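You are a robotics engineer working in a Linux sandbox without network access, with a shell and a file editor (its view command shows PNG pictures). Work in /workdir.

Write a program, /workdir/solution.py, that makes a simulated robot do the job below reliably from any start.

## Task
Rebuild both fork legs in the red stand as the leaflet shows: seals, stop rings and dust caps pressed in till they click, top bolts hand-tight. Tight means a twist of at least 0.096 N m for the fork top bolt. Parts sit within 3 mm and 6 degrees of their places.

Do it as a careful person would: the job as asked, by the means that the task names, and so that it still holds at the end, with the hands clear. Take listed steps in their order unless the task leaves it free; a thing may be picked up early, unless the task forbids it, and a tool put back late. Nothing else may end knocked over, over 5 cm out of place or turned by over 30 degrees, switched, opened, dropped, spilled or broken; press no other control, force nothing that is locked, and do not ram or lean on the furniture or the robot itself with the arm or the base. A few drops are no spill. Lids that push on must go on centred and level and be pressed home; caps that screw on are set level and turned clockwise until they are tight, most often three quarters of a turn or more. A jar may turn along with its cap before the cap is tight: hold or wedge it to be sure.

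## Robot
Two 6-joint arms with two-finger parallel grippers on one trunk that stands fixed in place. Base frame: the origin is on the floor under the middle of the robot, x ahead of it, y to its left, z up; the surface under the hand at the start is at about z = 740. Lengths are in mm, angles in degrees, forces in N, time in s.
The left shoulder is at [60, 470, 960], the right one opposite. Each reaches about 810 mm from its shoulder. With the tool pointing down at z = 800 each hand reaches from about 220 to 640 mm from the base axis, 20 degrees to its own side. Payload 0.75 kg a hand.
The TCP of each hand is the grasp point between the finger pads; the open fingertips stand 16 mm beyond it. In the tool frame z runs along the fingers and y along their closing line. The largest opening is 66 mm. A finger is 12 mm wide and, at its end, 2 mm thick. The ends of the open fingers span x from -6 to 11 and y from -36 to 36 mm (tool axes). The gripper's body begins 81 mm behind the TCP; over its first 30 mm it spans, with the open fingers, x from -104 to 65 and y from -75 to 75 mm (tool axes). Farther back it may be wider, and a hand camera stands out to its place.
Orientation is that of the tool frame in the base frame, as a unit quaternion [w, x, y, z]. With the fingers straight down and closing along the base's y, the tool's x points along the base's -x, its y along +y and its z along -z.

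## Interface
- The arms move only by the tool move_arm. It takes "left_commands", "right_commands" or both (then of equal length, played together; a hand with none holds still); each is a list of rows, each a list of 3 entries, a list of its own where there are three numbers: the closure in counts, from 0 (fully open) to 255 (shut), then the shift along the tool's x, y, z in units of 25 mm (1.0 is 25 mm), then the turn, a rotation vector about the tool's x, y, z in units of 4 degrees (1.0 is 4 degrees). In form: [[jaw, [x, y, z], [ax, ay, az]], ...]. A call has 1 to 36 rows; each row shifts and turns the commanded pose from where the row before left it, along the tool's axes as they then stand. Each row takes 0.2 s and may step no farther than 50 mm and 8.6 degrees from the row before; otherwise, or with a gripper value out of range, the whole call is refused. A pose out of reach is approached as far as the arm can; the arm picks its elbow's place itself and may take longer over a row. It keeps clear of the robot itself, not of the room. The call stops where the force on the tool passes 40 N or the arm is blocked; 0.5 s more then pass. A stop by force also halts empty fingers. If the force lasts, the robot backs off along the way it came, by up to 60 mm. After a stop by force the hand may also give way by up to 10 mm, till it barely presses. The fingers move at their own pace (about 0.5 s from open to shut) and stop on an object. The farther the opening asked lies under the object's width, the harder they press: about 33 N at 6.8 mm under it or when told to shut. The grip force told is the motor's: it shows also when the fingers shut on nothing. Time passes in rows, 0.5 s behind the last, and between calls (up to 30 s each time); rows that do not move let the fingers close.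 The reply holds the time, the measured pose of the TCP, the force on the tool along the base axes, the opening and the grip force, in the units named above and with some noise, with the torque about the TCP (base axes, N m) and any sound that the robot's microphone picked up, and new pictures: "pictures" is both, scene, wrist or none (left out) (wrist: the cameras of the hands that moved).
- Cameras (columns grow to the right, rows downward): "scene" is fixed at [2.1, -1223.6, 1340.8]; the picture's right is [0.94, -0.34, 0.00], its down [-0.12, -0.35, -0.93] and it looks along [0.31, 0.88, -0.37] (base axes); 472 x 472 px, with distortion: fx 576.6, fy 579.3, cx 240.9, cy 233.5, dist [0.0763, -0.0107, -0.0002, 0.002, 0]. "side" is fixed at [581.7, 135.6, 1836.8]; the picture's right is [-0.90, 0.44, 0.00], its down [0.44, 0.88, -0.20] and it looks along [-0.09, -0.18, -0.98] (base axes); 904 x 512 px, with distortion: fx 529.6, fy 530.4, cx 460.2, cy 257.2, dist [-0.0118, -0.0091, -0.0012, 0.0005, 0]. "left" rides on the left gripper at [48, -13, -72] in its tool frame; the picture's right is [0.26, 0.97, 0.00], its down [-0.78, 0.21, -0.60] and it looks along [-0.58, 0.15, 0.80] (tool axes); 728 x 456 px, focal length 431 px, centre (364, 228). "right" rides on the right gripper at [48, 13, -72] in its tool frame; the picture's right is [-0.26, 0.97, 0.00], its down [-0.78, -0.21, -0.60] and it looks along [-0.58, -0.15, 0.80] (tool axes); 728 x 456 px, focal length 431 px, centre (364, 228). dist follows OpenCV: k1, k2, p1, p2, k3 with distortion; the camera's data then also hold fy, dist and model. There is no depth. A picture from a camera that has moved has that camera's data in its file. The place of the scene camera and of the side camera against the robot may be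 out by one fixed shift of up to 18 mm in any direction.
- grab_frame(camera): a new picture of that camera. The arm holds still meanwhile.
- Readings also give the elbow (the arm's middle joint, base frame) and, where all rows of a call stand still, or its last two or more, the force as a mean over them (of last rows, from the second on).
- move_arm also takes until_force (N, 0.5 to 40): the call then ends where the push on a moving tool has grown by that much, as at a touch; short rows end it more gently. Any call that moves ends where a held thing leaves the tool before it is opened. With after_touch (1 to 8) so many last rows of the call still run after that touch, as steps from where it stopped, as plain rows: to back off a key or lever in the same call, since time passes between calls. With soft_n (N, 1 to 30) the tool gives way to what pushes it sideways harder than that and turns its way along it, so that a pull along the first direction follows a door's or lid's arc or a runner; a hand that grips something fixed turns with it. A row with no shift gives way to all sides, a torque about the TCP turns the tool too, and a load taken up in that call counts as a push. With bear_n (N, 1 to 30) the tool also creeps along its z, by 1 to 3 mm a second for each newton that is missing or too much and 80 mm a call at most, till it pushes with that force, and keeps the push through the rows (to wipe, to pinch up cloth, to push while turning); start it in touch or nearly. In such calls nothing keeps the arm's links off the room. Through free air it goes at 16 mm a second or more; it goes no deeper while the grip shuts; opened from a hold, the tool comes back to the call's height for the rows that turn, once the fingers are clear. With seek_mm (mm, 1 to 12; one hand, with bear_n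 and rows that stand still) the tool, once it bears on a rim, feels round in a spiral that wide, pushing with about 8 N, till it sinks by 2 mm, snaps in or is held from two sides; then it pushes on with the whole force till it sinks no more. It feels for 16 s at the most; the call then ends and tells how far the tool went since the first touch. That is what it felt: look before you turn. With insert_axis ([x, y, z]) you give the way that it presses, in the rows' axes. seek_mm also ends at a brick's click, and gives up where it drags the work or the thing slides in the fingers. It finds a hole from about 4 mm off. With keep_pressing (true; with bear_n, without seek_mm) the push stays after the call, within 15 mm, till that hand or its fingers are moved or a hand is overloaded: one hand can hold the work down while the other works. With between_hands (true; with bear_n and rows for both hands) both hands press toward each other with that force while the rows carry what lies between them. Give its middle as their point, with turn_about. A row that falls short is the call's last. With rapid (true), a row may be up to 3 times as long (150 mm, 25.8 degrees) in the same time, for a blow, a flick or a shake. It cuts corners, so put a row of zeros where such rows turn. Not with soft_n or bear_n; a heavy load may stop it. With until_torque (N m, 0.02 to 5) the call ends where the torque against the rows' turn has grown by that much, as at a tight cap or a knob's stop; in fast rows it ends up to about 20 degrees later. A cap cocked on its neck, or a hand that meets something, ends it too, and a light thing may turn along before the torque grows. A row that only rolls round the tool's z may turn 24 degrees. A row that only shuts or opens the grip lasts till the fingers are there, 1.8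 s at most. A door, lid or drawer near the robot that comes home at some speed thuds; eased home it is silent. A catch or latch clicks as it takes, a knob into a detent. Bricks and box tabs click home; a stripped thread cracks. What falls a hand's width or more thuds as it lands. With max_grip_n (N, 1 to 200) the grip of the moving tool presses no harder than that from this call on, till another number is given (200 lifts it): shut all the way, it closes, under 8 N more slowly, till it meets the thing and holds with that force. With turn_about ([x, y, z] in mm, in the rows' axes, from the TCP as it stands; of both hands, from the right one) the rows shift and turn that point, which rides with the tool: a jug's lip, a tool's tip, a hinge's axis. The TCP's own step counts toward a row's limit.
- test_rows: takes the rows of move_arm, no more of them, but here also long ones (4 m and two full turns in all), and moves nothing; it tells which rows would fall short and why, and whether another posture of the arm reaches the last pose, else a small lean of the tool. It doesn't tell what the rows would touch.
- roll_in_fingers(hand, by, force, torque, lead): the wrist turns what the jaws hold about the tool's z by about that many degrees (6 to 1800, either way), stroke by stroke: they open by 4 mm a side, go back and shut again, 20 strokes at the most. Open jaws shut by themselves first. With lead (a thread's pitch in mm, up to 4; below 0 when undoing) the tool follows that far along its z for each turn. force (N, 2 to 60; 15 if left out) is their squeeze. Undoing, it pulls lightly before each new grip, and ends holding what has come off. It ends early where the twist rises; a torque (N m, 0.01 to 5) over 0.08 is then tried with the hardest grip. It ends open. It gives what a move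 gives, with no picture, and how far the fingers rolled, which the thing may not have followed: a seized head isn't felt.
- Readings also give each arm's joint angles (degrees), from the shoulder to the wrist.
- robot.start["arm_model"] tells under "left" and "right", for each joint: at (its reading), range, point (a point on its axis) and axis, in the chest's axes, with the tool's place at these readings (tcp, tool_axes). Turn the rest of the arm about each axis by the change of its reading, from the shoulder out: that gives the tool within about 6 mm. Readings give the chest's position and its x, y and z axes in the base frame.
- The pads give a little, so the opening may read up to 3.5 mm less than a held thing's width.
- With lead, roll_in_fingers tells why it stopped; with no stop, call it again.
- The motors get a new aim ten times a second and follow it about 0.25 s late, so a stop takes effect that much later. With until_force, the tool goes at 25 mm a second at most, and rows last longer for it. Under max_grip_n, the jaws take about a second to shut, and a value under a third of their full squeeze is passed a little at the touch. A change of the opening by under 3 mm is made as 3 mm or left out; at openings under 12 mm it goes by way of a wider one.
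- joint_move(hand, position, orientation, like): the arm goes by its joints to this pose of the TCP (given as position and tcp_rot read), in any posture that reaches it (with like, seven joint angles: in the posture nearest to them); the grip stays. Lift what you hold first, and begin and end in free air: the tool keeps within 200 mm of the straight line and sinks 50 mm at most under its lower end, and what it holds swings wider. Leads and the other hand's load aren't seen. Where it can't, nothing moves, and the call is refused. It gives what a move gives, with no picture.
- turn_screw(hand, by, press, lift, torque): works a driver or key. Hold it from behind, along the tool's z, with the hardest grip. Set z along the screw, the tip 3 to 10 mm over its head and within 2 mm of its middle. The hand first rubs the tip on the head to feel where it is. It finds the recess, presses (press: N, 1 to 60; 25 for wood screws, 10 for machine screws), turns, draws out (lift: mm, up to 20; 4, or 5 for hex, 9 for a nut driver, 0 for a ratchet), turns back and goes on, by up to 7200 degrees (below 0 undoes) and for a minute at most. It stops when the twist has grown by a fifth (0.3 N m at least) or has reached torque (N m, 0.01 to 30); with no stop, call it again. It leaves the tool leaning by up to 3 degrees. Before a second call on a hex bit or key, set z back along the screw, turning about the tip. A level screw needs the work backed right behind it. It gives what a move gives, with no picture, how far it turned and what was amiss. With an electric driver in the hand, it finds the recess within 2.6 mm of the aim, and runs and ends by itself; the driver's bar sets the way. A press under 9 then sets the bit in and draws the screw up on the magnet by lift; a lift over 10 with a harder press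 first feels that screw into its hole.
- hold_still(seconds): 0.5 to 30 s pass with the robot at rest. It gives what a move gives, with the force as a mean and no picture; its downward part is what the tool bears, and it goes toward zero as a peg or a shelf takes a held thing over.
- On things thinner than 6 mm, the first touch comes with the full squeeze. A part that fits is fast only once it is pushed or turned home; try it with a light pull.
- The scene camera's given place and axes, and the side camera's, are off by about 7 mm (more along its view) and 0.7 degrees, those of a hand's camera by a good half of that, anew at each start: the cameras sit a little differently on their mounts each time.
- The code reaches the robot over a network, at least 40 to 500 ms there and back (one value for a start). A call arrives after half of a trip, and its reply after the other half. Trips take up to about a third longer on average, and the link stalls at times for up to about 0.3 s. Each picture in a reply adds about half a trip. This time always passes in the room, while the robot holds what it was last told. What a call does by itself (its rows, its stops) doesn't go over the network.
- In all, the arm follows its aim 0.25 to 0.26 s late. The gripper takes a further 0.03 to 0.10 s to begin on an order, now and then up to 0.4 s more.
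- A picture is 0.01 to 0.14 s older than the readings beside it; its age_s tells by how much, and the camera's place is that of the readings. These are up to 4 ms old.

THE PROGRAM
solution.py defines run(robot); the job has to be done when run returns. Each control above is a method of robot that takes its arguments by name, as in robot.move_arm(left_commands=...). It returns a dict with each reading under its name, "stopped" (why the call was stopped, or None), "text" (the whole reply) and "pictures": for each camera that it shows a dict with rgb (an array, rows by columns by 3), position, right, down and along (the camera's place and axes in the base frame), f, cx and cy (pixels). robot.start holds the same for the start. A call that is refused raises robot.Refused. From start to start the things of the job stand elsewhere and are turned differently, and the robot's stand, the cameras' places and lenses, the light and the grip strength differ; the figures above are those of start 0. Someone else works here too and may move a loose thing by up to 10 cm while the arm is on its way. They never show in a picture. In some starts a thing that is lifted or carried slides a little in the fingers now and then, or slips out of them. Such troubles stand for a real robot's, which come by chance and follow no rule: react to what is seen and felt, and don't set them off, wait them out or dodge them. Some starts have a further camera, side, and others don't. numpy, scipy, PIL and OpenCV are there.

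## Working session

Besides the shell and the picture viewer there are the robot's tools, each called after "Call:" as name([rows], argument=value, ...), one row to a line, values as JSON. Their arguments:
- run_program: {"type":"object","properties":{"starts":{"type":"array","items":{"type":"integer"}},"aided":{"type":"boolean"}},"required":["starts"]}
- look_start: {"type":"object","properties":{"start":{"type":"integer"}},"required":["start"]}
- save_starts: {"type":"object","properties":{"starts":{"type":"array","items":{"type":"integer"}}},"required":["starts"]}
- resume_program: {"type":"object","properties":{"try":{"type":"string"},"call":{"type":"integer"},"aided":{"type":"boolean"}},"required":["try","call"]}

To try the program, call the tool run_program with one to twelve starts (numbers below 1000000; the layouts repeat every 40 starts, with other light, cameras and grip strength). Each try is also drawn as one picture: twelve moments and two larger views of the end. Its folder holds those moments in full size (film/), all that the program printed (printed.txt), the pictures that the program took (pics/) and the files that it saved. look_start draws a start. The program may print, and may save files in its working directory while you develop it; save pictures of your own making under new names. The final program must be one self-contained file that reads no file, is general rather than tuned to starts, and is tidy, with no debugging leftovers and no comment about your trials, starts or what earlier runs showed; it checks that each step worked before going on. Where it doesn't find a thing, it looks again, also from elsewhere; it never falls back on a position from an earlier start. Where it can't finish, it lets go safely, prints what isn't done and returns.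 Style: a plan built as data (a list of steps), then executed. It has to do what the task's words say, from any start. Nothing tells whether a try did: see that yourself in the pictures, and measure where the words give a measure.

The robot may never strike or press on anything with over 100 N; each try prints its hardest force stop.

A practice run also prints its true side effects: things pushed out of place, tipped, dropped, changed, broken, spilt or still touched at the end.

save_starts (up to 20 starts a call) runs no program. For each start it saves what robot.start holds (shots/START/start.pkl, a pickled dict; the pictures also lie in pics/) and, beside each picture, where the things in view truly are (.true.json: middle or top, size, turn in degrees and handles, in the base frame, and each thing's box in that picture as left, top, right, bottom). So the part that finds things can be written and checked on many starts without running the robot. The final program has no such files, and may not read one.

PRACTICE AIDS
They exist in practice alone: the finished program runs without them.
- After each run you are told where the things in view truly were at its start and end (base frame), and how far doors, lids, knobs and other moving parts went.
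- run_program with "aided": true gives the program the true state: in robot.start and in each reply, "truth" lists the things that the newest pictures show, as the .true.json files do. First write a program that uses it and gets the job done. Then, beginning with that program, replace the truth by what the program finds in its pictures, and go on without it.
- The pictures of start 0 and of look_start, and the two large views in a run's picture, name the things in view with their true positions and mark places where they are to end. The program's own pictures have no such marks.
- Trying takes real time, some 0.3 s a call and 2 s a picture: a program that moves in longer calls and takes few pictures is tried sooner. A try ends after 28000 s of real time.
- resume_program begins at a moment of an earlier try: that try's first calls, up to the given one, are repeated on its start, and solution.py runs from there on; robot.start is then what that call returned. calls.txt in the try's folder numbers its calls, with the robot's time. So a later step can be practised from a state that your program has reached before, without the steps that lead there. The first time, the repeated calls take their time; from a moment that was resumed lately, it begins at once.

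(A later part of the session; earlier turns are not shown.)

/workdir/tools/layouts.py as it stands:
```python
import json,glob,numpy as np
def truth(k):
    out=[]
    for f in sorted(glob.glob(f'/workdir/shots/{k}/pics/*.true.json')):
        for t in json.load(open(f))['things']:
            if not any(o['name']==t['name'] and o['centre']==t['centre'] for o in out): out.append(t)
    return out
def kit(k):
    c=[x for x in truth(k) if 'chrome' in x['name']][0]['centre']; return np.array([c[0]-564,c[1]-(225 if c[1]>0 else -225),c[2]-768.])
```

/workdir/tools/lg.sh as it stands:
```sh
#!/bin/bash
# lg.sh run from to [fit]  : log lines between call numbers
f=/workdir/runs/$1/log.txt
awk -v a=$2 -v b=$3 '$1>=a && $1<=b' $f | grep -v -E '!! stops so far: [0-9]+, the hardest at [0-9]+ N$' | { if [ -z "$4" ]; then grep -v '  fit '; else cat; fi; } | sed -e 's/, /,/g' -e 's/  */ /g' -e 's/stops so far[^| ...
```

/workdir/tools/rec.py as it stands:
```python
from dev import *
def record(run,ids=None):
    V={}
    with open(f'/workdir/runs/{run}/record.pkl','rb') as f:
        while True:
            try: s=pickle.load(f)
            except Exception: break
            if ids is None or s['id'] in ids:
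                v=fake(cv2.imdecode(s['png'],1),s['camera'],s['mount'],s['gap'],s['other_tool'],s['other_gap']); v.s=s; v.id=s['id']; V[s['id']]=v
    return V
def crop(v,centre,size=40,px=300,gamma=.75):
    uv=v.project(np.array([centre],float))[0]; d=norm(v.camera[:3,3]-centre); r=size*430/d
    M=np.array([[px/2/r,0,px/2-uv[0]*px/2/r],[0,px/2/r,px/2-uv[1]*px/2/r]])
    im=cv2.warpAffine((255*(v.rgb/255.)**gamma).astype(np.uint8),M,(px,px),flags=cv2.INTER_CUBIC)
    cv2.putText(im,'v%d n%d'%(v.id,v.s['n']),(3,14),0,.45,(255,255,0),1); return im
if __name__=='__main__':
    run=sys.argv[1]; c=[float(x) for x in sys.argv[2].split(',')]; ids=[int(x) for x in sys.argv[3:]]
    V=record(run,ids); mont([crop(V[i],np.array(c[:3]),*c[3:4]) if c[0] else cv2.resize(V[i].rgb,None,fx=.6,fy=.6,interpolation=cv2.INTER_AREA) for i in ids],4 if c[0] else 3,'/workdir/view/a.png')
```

```bash
cd /workdir; W=190 tools/lg.sh 041_start22 263 312 | grep -v -E '> gauge' | sed -e "s/bases.*//" ; W=190 tools/lg.sh 041_start22 155 168 | grep -v -E '> gauge|find_in' | sed -e "s/bases.*//"
```

```text
 263 692 refit (v90) driver -> (driver@[335.7,1.6,781.3]^[0.6,-0.1,57.3] 0.91) 
 263 692 CHECKPOINT 3 call 263 real 830 cpu 75
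 263 692 STEP 3 right tube
 263 692 > take right tube@[564,-225.5,768]^[0,-57.3,0]
 263 692 plan_pick right tube@[564,-225.5,768]^[0,-57.3,0] -> cost 10.5 gap 35 tilt 78 roll 180 
 264 699 travel right -> None | q [15,47,63,8,39,-83] gap 34.8 F [-5,-1,-2] miss [0,0.1,-0.1,0.5,0.4,-0.3]
 265 700 refit (v91) tube -> (tube@[563.3,-226.2,767.9]^[0,-57.3,-0] 0.84) TRUE [563,-225,768] tilt 90 yaw 180
 266 702 glide right -> None miss [-0.3,1.6,-0.6] | q [15,55,57,8,37,-83] gap 34.8 F [-1,0,-2]
 267 703 refit (v92) tube -> (tube@[563.4,-226.1,767.8]^[0,-57.3,-0] 0.80) TRUE [563,-225,768] tilt 90 yaw 180
 268 706 glide right -> None miss [-1.2,1.4,-0.5] | q [16,61,50,7,37,-81] gap 34.8 F [-4,-1,-1]
 269 708 settle right -> True 1 calls,miss [-0.5,0.2,-0.6]
 270 709 set_gap right 0.00 -> None gap 25.6 force 33
 271 712 glide right -> None miss [-3.1,-1.5,-15.4] | q [15,58,50,7,41,-81] gap 25.6 F [18,4,-5] held [559.7,-227.6,797.3]^[-0.2,-57.3,-0]
 272 712 find_in_hand right -> True held [559.8,-226.8,797.3]^[0.1,-57.3,0.2] tip [559.5,-96.8,796.9] TRUE [559,-226,798] tilt 90 yaw -178 
 272 712 < take -> True 
 272 712 > lead_in right
 272 712 > bring_over right
 273 714 !! | stopped in row 3 (right hand): the force on the tool passed its limit at 40 N (the readings are from after the stop)
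 273 714 PRINT right leg,tube in,gold end down: the right arm was stopped: stopped in row 3 (right hand): the force on the tool passed its limit at 40 N (the readings are from after the stop
 273 714 > recover 
 274 717 glide right -> None miss [1.8,-0.5,-3.3] | q [15,56,50,6,46,-81] gap 25.6 F [18,5,-5] held [552.9,-230.8,812.8]^[0.1,-57.3,1.1]
 274 717 > lead_in right
 274 717 > bring_over right
 275 718 !! | stopped in row 3 (right hand): the force on the tool passed its limit at 40 N (the readings are from after the stop)
 275 718 PRINT right leg,tube in,gold end down: the right arm was stopped: stopped in row 3 (right hand): the force on the tool passed its limit at 40 N (the readings are from after the stop
 275 718 > recover 
 276 721 glide right -> None miss [1.3,-0.2,-5.9] | q [15,54,49,6,50,-80] gap 25.6 F [18,4,-4] held [544.9,-233.7,829]^[0.4,-57.3,1.9]
 276 721 > lead_in right
 276 721 > bring_over right
 277 722 !! | stopped in row 4 (right hand): the force on the tool passed its limit at 40 N (the readings are from after the stop)
 277 722 PRINT right leg,tube in,gold end down: the right arm was stopped: stopped in row 4 (right hand): the force on the tool passed its limit at 40 N (the readings are from after the stop
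 277 722 > recover 
 278 725 glide right -> None miss [0.5,0,-6.5] | q [15,52,48,5,56,-80] gap 25.6 F [-8,-1,-6] held [535.6,-238,854]^[0.4,-57.2,2.7]
 278 725 > lead_in right
 278 725 > bring_over right
 279 731 travel right -> None | q [43,26,74,-83,34,-90] gap 25.6 F [6,7,-2] held [462.3,-57.7,1114.3]^[-0.6,0.2,57.3] miss [0.3,-0.1,1.2,-2.6,-0.1,2.5]
 280 737 travel left -> None | q [-33,46,60,-89,39,4] gap 65.9 F [-13,9,0] miss [-0.2,0.4,0.3,0.1,0.1,-0.2]
 280 737 < bring_over -> (right left) 
 281 738 find_in_hand right -> True held [463.3,-57.3,1114.6]^[-0.7,-0.1,57.3] tip [465,-57.1,984.6] TRUE [462,-58,1114] tilt 1 yaw -26 
 281 738 < gauge -> True held [463.4,-57.3,1114.6]^[-0.7,-0.1,57.3] tip [465,-57.1,984.6] TRUE [462,-58,1114] tilt 1 yaw -26 
 282 740 glide right -> None miss [-0.5,-0.8,1] | q [43,26,76,-86,34,-86] gap 25.6 F [-5,-6,-6] held [464.5,-60.8,1100.1]^[-0.6,-0.1,57.3]
 283 741 find_in_hand right -> True held [464.6,-60.8,1100.3]^[-0.6,-0.2,57.3] tip [465.8,-60.4,970.3] TRUE [463,-61,1100] tilt 1 yaw -26 
 283 741 < gauge -> True held [464.6,-60.8,1100.3]^[-0.5,-0.1,57.3] tip [465.8,-60.4,970.3] TRUE [463,-61,1100] tilt 1 yaw -26 
 283 741 > centre (right left) 2.00
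 286 746 settle right -> True 3 calls,miss [0.2,-0.1,-0.1]
 287 747 find_in_hand right -> True held [465.4,-59.7,1093.1]^[0.1,0.1,57.3] tip [465.1,-60,963.1] TRUE [464,-60,1093] tilt 0 yaw -26 
 287 747 < gauge -> True held [465.3,-59.8,1093.1]^[0.1,0.1,57.3] tip [465.2,-60,963.1] TRUE [464,-60,1093] tilt 0 yaw -26 
 288 752 glide right -> None miss [0,-0.1,6] | q [43,28,78,-92,34,-79] gap 25.6 F [5,5,0] held [465,-60.2,1079.1]^[-0.6,-0.2,57.3]
 288 752 lower right 18 -> False 
 289 754 glide right -> None miss [-0.2,0.6,-3.8] | q [43,27,76,-86,34,-86] gap 25.5 F [-3,-3,-7] held [464.8,-59.3,1092.2]^[0.1,0.4,57.3]
 290 755 find_in_hand right -> True held [464.5,-59.1,1092.4]^[0.2,0.4,57.3] tip [464.1,-60,962.5] TRUE [463,-60,1092] tilt 0 yaw -26 
 290 755 < gauge -> True held [464.5,-59.1,1092.5]^[0.1,0.4,57.3] tip [464.2,-60,962.5] TRUE [463,-60,1092] tilt 0 yaw -26 
 290 755 > centre (right left) 2.00
 295 763 settle right -> True 5 calls,miss [0,-0.2,0.2]
 296 764 find_in_hand right -> True held [464.6,-59.8,1093.1]^[-0.3,0.3,57.3] tip [465.2,-60.4,963.1] TRUE [463,-61,1093] tilt 0 yaw -26 
 296 764 < gauge -> True held [464.6,-59.8,1093.1]^[-0.3,0.2,57.3] tip [465.3,-60.3,963.1] TRUE [463,-61,1093] tilt 0 yaw -26 
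 297 769 glide right -> None miss [0.3,-0.9,2.1] | q [43,28,79,-92,34,-78] gap 25.5 F [4,4,-1] held [465.3,-60.9,1075.2]^[-0.3,-0.4,57.3]
 297 769 lower right 18 -> True 
 298 772 glide right -> None miss [0.8,-0.3,-0.4] | q [43,30,81,-99,35,-70] gap 25.5 F [1,0,-5] held [465.8,-60.3,1040.7]^[-0.2,-0.1,57.3]
 298 772 lower right 50 -> True 
 299 777 glide right -> None miss [1.5,0.1,14.2] | q [43,35,84,-111,38,-56] gap 25.5 F [1,1,3] held [466.4,-59.9,992.8]^[-1.5,-0.2,57.3]
 299 777 lower right 150 -> False 
 300 782 glide right -> None miss [-2,0.5,-4.8] | q [43,27,76,-87,35,-85] gap 25.5 F [-4,-2,-7] held [463,-59.4,1091.2]^[0.2,0.4,57.3]
 301 783 find_in_hand right -> True held [462.8,-59.3,1091.4]^[-0,0.4,57.3] tip [462.8,-60.2,961.4] TRUE [461,-60,1091] tilt 0 yaw -28 
 301 783 < gauge -> True held [462.8,-59.3,1091.5]^[-0.1,0.4,57.3] tip [462.9,-60.2,961.5] TRUE [461,-60,1091] tilt 0 yaw -28 
 301 783 > centre (right left) 2.00
 311 799 settle right -> False 10 calls,miss [0.9,0.3,0.4]
 312 800 find_in_hand right -> True held [464.2,-61.7,1093.3]^[-0.4,-0.4,57.3] tip [465.2,-60.7,963.3] TRUE [463,-62,1093] tilt 1 yaw -28 
 312 800 < gauge -> True held [464.2,-61.7,1093.3]^[-0.4,-0.5,57.3] tip [465.2,-60.7,963.3] TRUE [463,-62,1093] tilt 1 yaw -28 
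 155 449 settle right -> True 5 calls,miss [-0.2,0.2,-0.2]
 156 449 < gauge -> True held [464.7,-59.6,993]^[-0.1,0.8,57.3] tip [464.7,-60,963.1] 
 157 453 glide right -> None miss [0.7,0.3,1.5] | q [36,33,69,-19,30,-155] gap 34.8 F [-2,-3,-2] held [465.7,-59.7,987.5]^[-0.1,-0.2,57.3]
 157 453 lower right 5 -> True 
 157 453 < lead_in -> (right left) 
 158 455 glide right -> None miss [0.5,-0.3,2] | q [36,33,70,-20,30,-154] gap 34.8 F [8,6,2] held [465.5,-60.3,984]^[-0.3,-0.2,57.3]
 158 455 > press right [-17,-0,21.5]
 166 463 !! heard: snap | | stopped in row 2 (right hand): the force on the tool passed its limit at 40 N (the readings are from after the stop)
 167 466 glide right -> None miss [0.8,0.9,1.6] | q [36,32,65,-17,37,-157] gap 34.8 F [2,2,0] held [461.8,-61.6,1017.3]^[1.1,-0.3,57.3]
```

```bash
cd /workdir/tools; OMP_NUM_THREADS=1 timeout 100 python3 rec.py 041_start0 0 43 44 54 163 164 183; sed -n 95,100p ../runs/041_start0/calls.txt | cut -c1-200; cat dryrun.py fakebot.py
```

```text
95 350.2 s move_arm
96 352.3 s move_arm
97 358.6 s move_arm
98 361.8 s move_arm
99 363.0 s move_arm
100 369.4 s move_arm
"""logic and reach test without vision or physics"""
exec(open('/workdir/tools/fakebot.py').read())
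import collections,traceback
KIND={'spring spacer':'spacer','fork oil seal':'seal','fork dust cap':'cap','fork top bolt':'bolt'}
def parts_of(k):
    d=kit(k); P=[Part(kind,holder_pose(kind,h)) for h in HANDS for kind in HOLDERS]+[Part('driver',frame(DRIVER_HOME))]
    for t in truth(k):
        if t['name'] in KIND:
            c=np.array(t['centre'])-d; R=np.eye(3)
            if t['tilt']>50: R=about(2,t['yaw']+90)@about(1,t['tilt'])
            elif t['tilt']>1: R=about(1,-t['tilt']) if c[0]<400 else about(1,t['tilt'])
            P.append(Part(KIND[t['name']],frame(c,R)))
    rng=np.random.default_rng(k)
    for kind in ('cap','bolt','seal','spacer'):
        while sum(p.kind==kind for p in P)<2:
            c=np.array([rng.uniform(320,480),rng.uniform(-460,-110),0]); c[2]=floor_at(c[:2])-SHAPES[kind].bottom
            r=Room(); r.parts=P
            if r.distance(c[None]+Z*25+circle(30))[0:].min()>16 and not any(taken(c+e,P) for e in circle(32)) and abs(abs(c[1])-385)>32: P.append(Part(kind,frame(c)))
    return P
class Dry(FakeBot):
    def move_arm(s,**kw):
        r=super().move_arm(**kw)
        for h in HANDS:
            if s.jaw[h]==255: r[h+'_finger_gap']=s.width[h]
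        if s.snap: r['text']='heard: snap'; s.snap=False
        return r
def dry(k,verbose=False):
    d=kit(k); bot=Dry(k); bot.width={h:25.3 for h in HANDS}; bot.snap=False; m=Mechanic(bot); t0=time.time(); g=globals(); notes=[]
    for h in HANDS: m.calibrations[h].adopt(np.r_[np.zeros(6),-d-[4,0,0],np.zeros(6)])
    m.room.put_robot(-d); m.room.parts=parts_of(k)
    g['anchor']=lambda *a,**k:True; g['fit_together']=lambda v,kn,s,p,*a:p; g['refit']=lambda v,kind,p,*a,**k:(Part(kind,p),.55)
    View.__init__=lambda s,arm,p:s.__dict__.update(arm=arm,camera=arm.pose@arm.mount)
    m.find_in_hand=lambda *a:True; m.search=lambda *a:None
    grip=m.grip
    def grip2(arm,part): bot.width[arm.hand]=HANDLING[part.kind].width-1; grip(arm,part)
    m.grip=grip2; press=m.press
    def press2(*a): bot.snap=True; press(*a)
    m.press=press2; plan=m.plan_strokes; state={}
    def plan2(arm):
        r=plan(arm); bot.width={arm.hand:18.3,arm.other.hand:25.3}; state['z']=1069.; notes.append('strokes %s tilt %.0f roll %s %d..%d'%(arm.hand[0],angle_between(r[1][:3,2],-Z),r[1][2,0]>0,r[2],r[3])); return r
    m.plan_strokes=plan2
    def mb(arm,b): state['z']=max(state['z']-.4,1067.5); return frame(LEG[arm.hand]+Z*state['z'],b[:3,:3])
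    m.measure_bolt=mb; watch=m.watch
    def watch2(arm,t):
        r=watch(arm,t)
        if len(r)<2: notes.append('unwatched '+arm.hand[0]+'-'+arm.held.kind)
        return r
    m.watch=watch2; move=bot.move_arm; worst=[99,None]
    for step in make_plan(m):
        t=bot.t; c=time.time()
        try:
            for a in step.actions: a(m,step.leg,step.kind)
        except Trouble as e:
            notes.append('%s-%s: %s'%(step.leg[0],step.kind,e))
            if verbose: traceback.print_exc()
            for a in m.arms.values(): a.held=None; a.claims=[]
            recover(m)
        if verbose: print(step.leg,step.kind,'%.0f s, cpu %.1f'%(bot.t-t,time.time()-c))
    print(k,d[:2].astype(int),'sim %.0f calls %d pics %d cpu %.0f'%(bot.t,bot.calls,bot.pics,time.time()-t0),'; '.join(notes),flush=True)
if sys.argv[0].endswith('dryrun.py'):
    for k in sys.argv[1:]:
        if k!='-v': dry(int(k),'-v' in sys.argv)
exec(open('/workdir/tools/dev.py').read())
from layouts import *
class FakeBot:
    """kinematics only"""
    Refused=RuntimeError
    def __init__(s,k):
        s.start=pickle.load(open(f'/workdir/shots/{k}/start.pkl','rb')); s.pose={h:read_pose(s.start,h) for h in HANDS}; s.jaw={h:0 for h in HANDS}; s.t=0; s.calls=0; s.pics=0
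    def move_arm(s,pictures=None,**kw):
        r=dict(stopped=None,text='',pictures={}); s.calls+=1; n=0
        for h in HANDS:
            for jaw,d,w in kw.get(h+'_commands',[]):
                p=s.pose[h]; s.pose[h]=frame(p[:3,3]+p[:3,:3]@np.array(d)*25,p[:3,:3]@turn(np.array(w)*4.)); s.jaw[h]=jaw
            n=max(n,len(kw.get(h+'_commands',[])))
            q=backward(s.pose[h])-USUAL_SAG; p=forward(q)[0]; x,y,z,w=Rotation.from_matrix(p[:3,:3]).as_quat(); j=q*READING_SIGN[h]
            r.update({h+'_position':p[:3,3]+SHOULDER[h],h+'_tcp_rot':[w,x,y,z],h+'_finger_gap':66*(1-s.jaw[h]/255),h+'_joint angles':[j[0],j[1],0,*j[2:]],h+'_contact_force':[0,0,0]})
            if pictures and h+'_commands' in kw: r['pictures'][h]=s.start['pictures'][h]; s.pics+=1
        s.t+=.2*n+.8; r['time_s']=s.t; return r
if sys.argv[0].endswith('fakebot.py'):
  for k in map(int,sys.argv[1:]):
    d=kit(k); bot=FakeBot(k); crew=Crew(bot); t0=time.time()
    def add(self,view,slack):
        self.views.append(view); self.adopt(np.r_[np.zeros(6),-d,np.zeros(6)]); print('  ',view.arm.hand,view.q.round(),view.camera[:3,3].round(),'%.1f'%(time.time()-t0)); return True
    Calibration.add=add; Calibration.refine=lambda s:1
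    for h in HANDS: crew.survey(crew.arms[h])
    print(k,d,bot.t,bot.calls,bot.pics,time.time()-t0)
```

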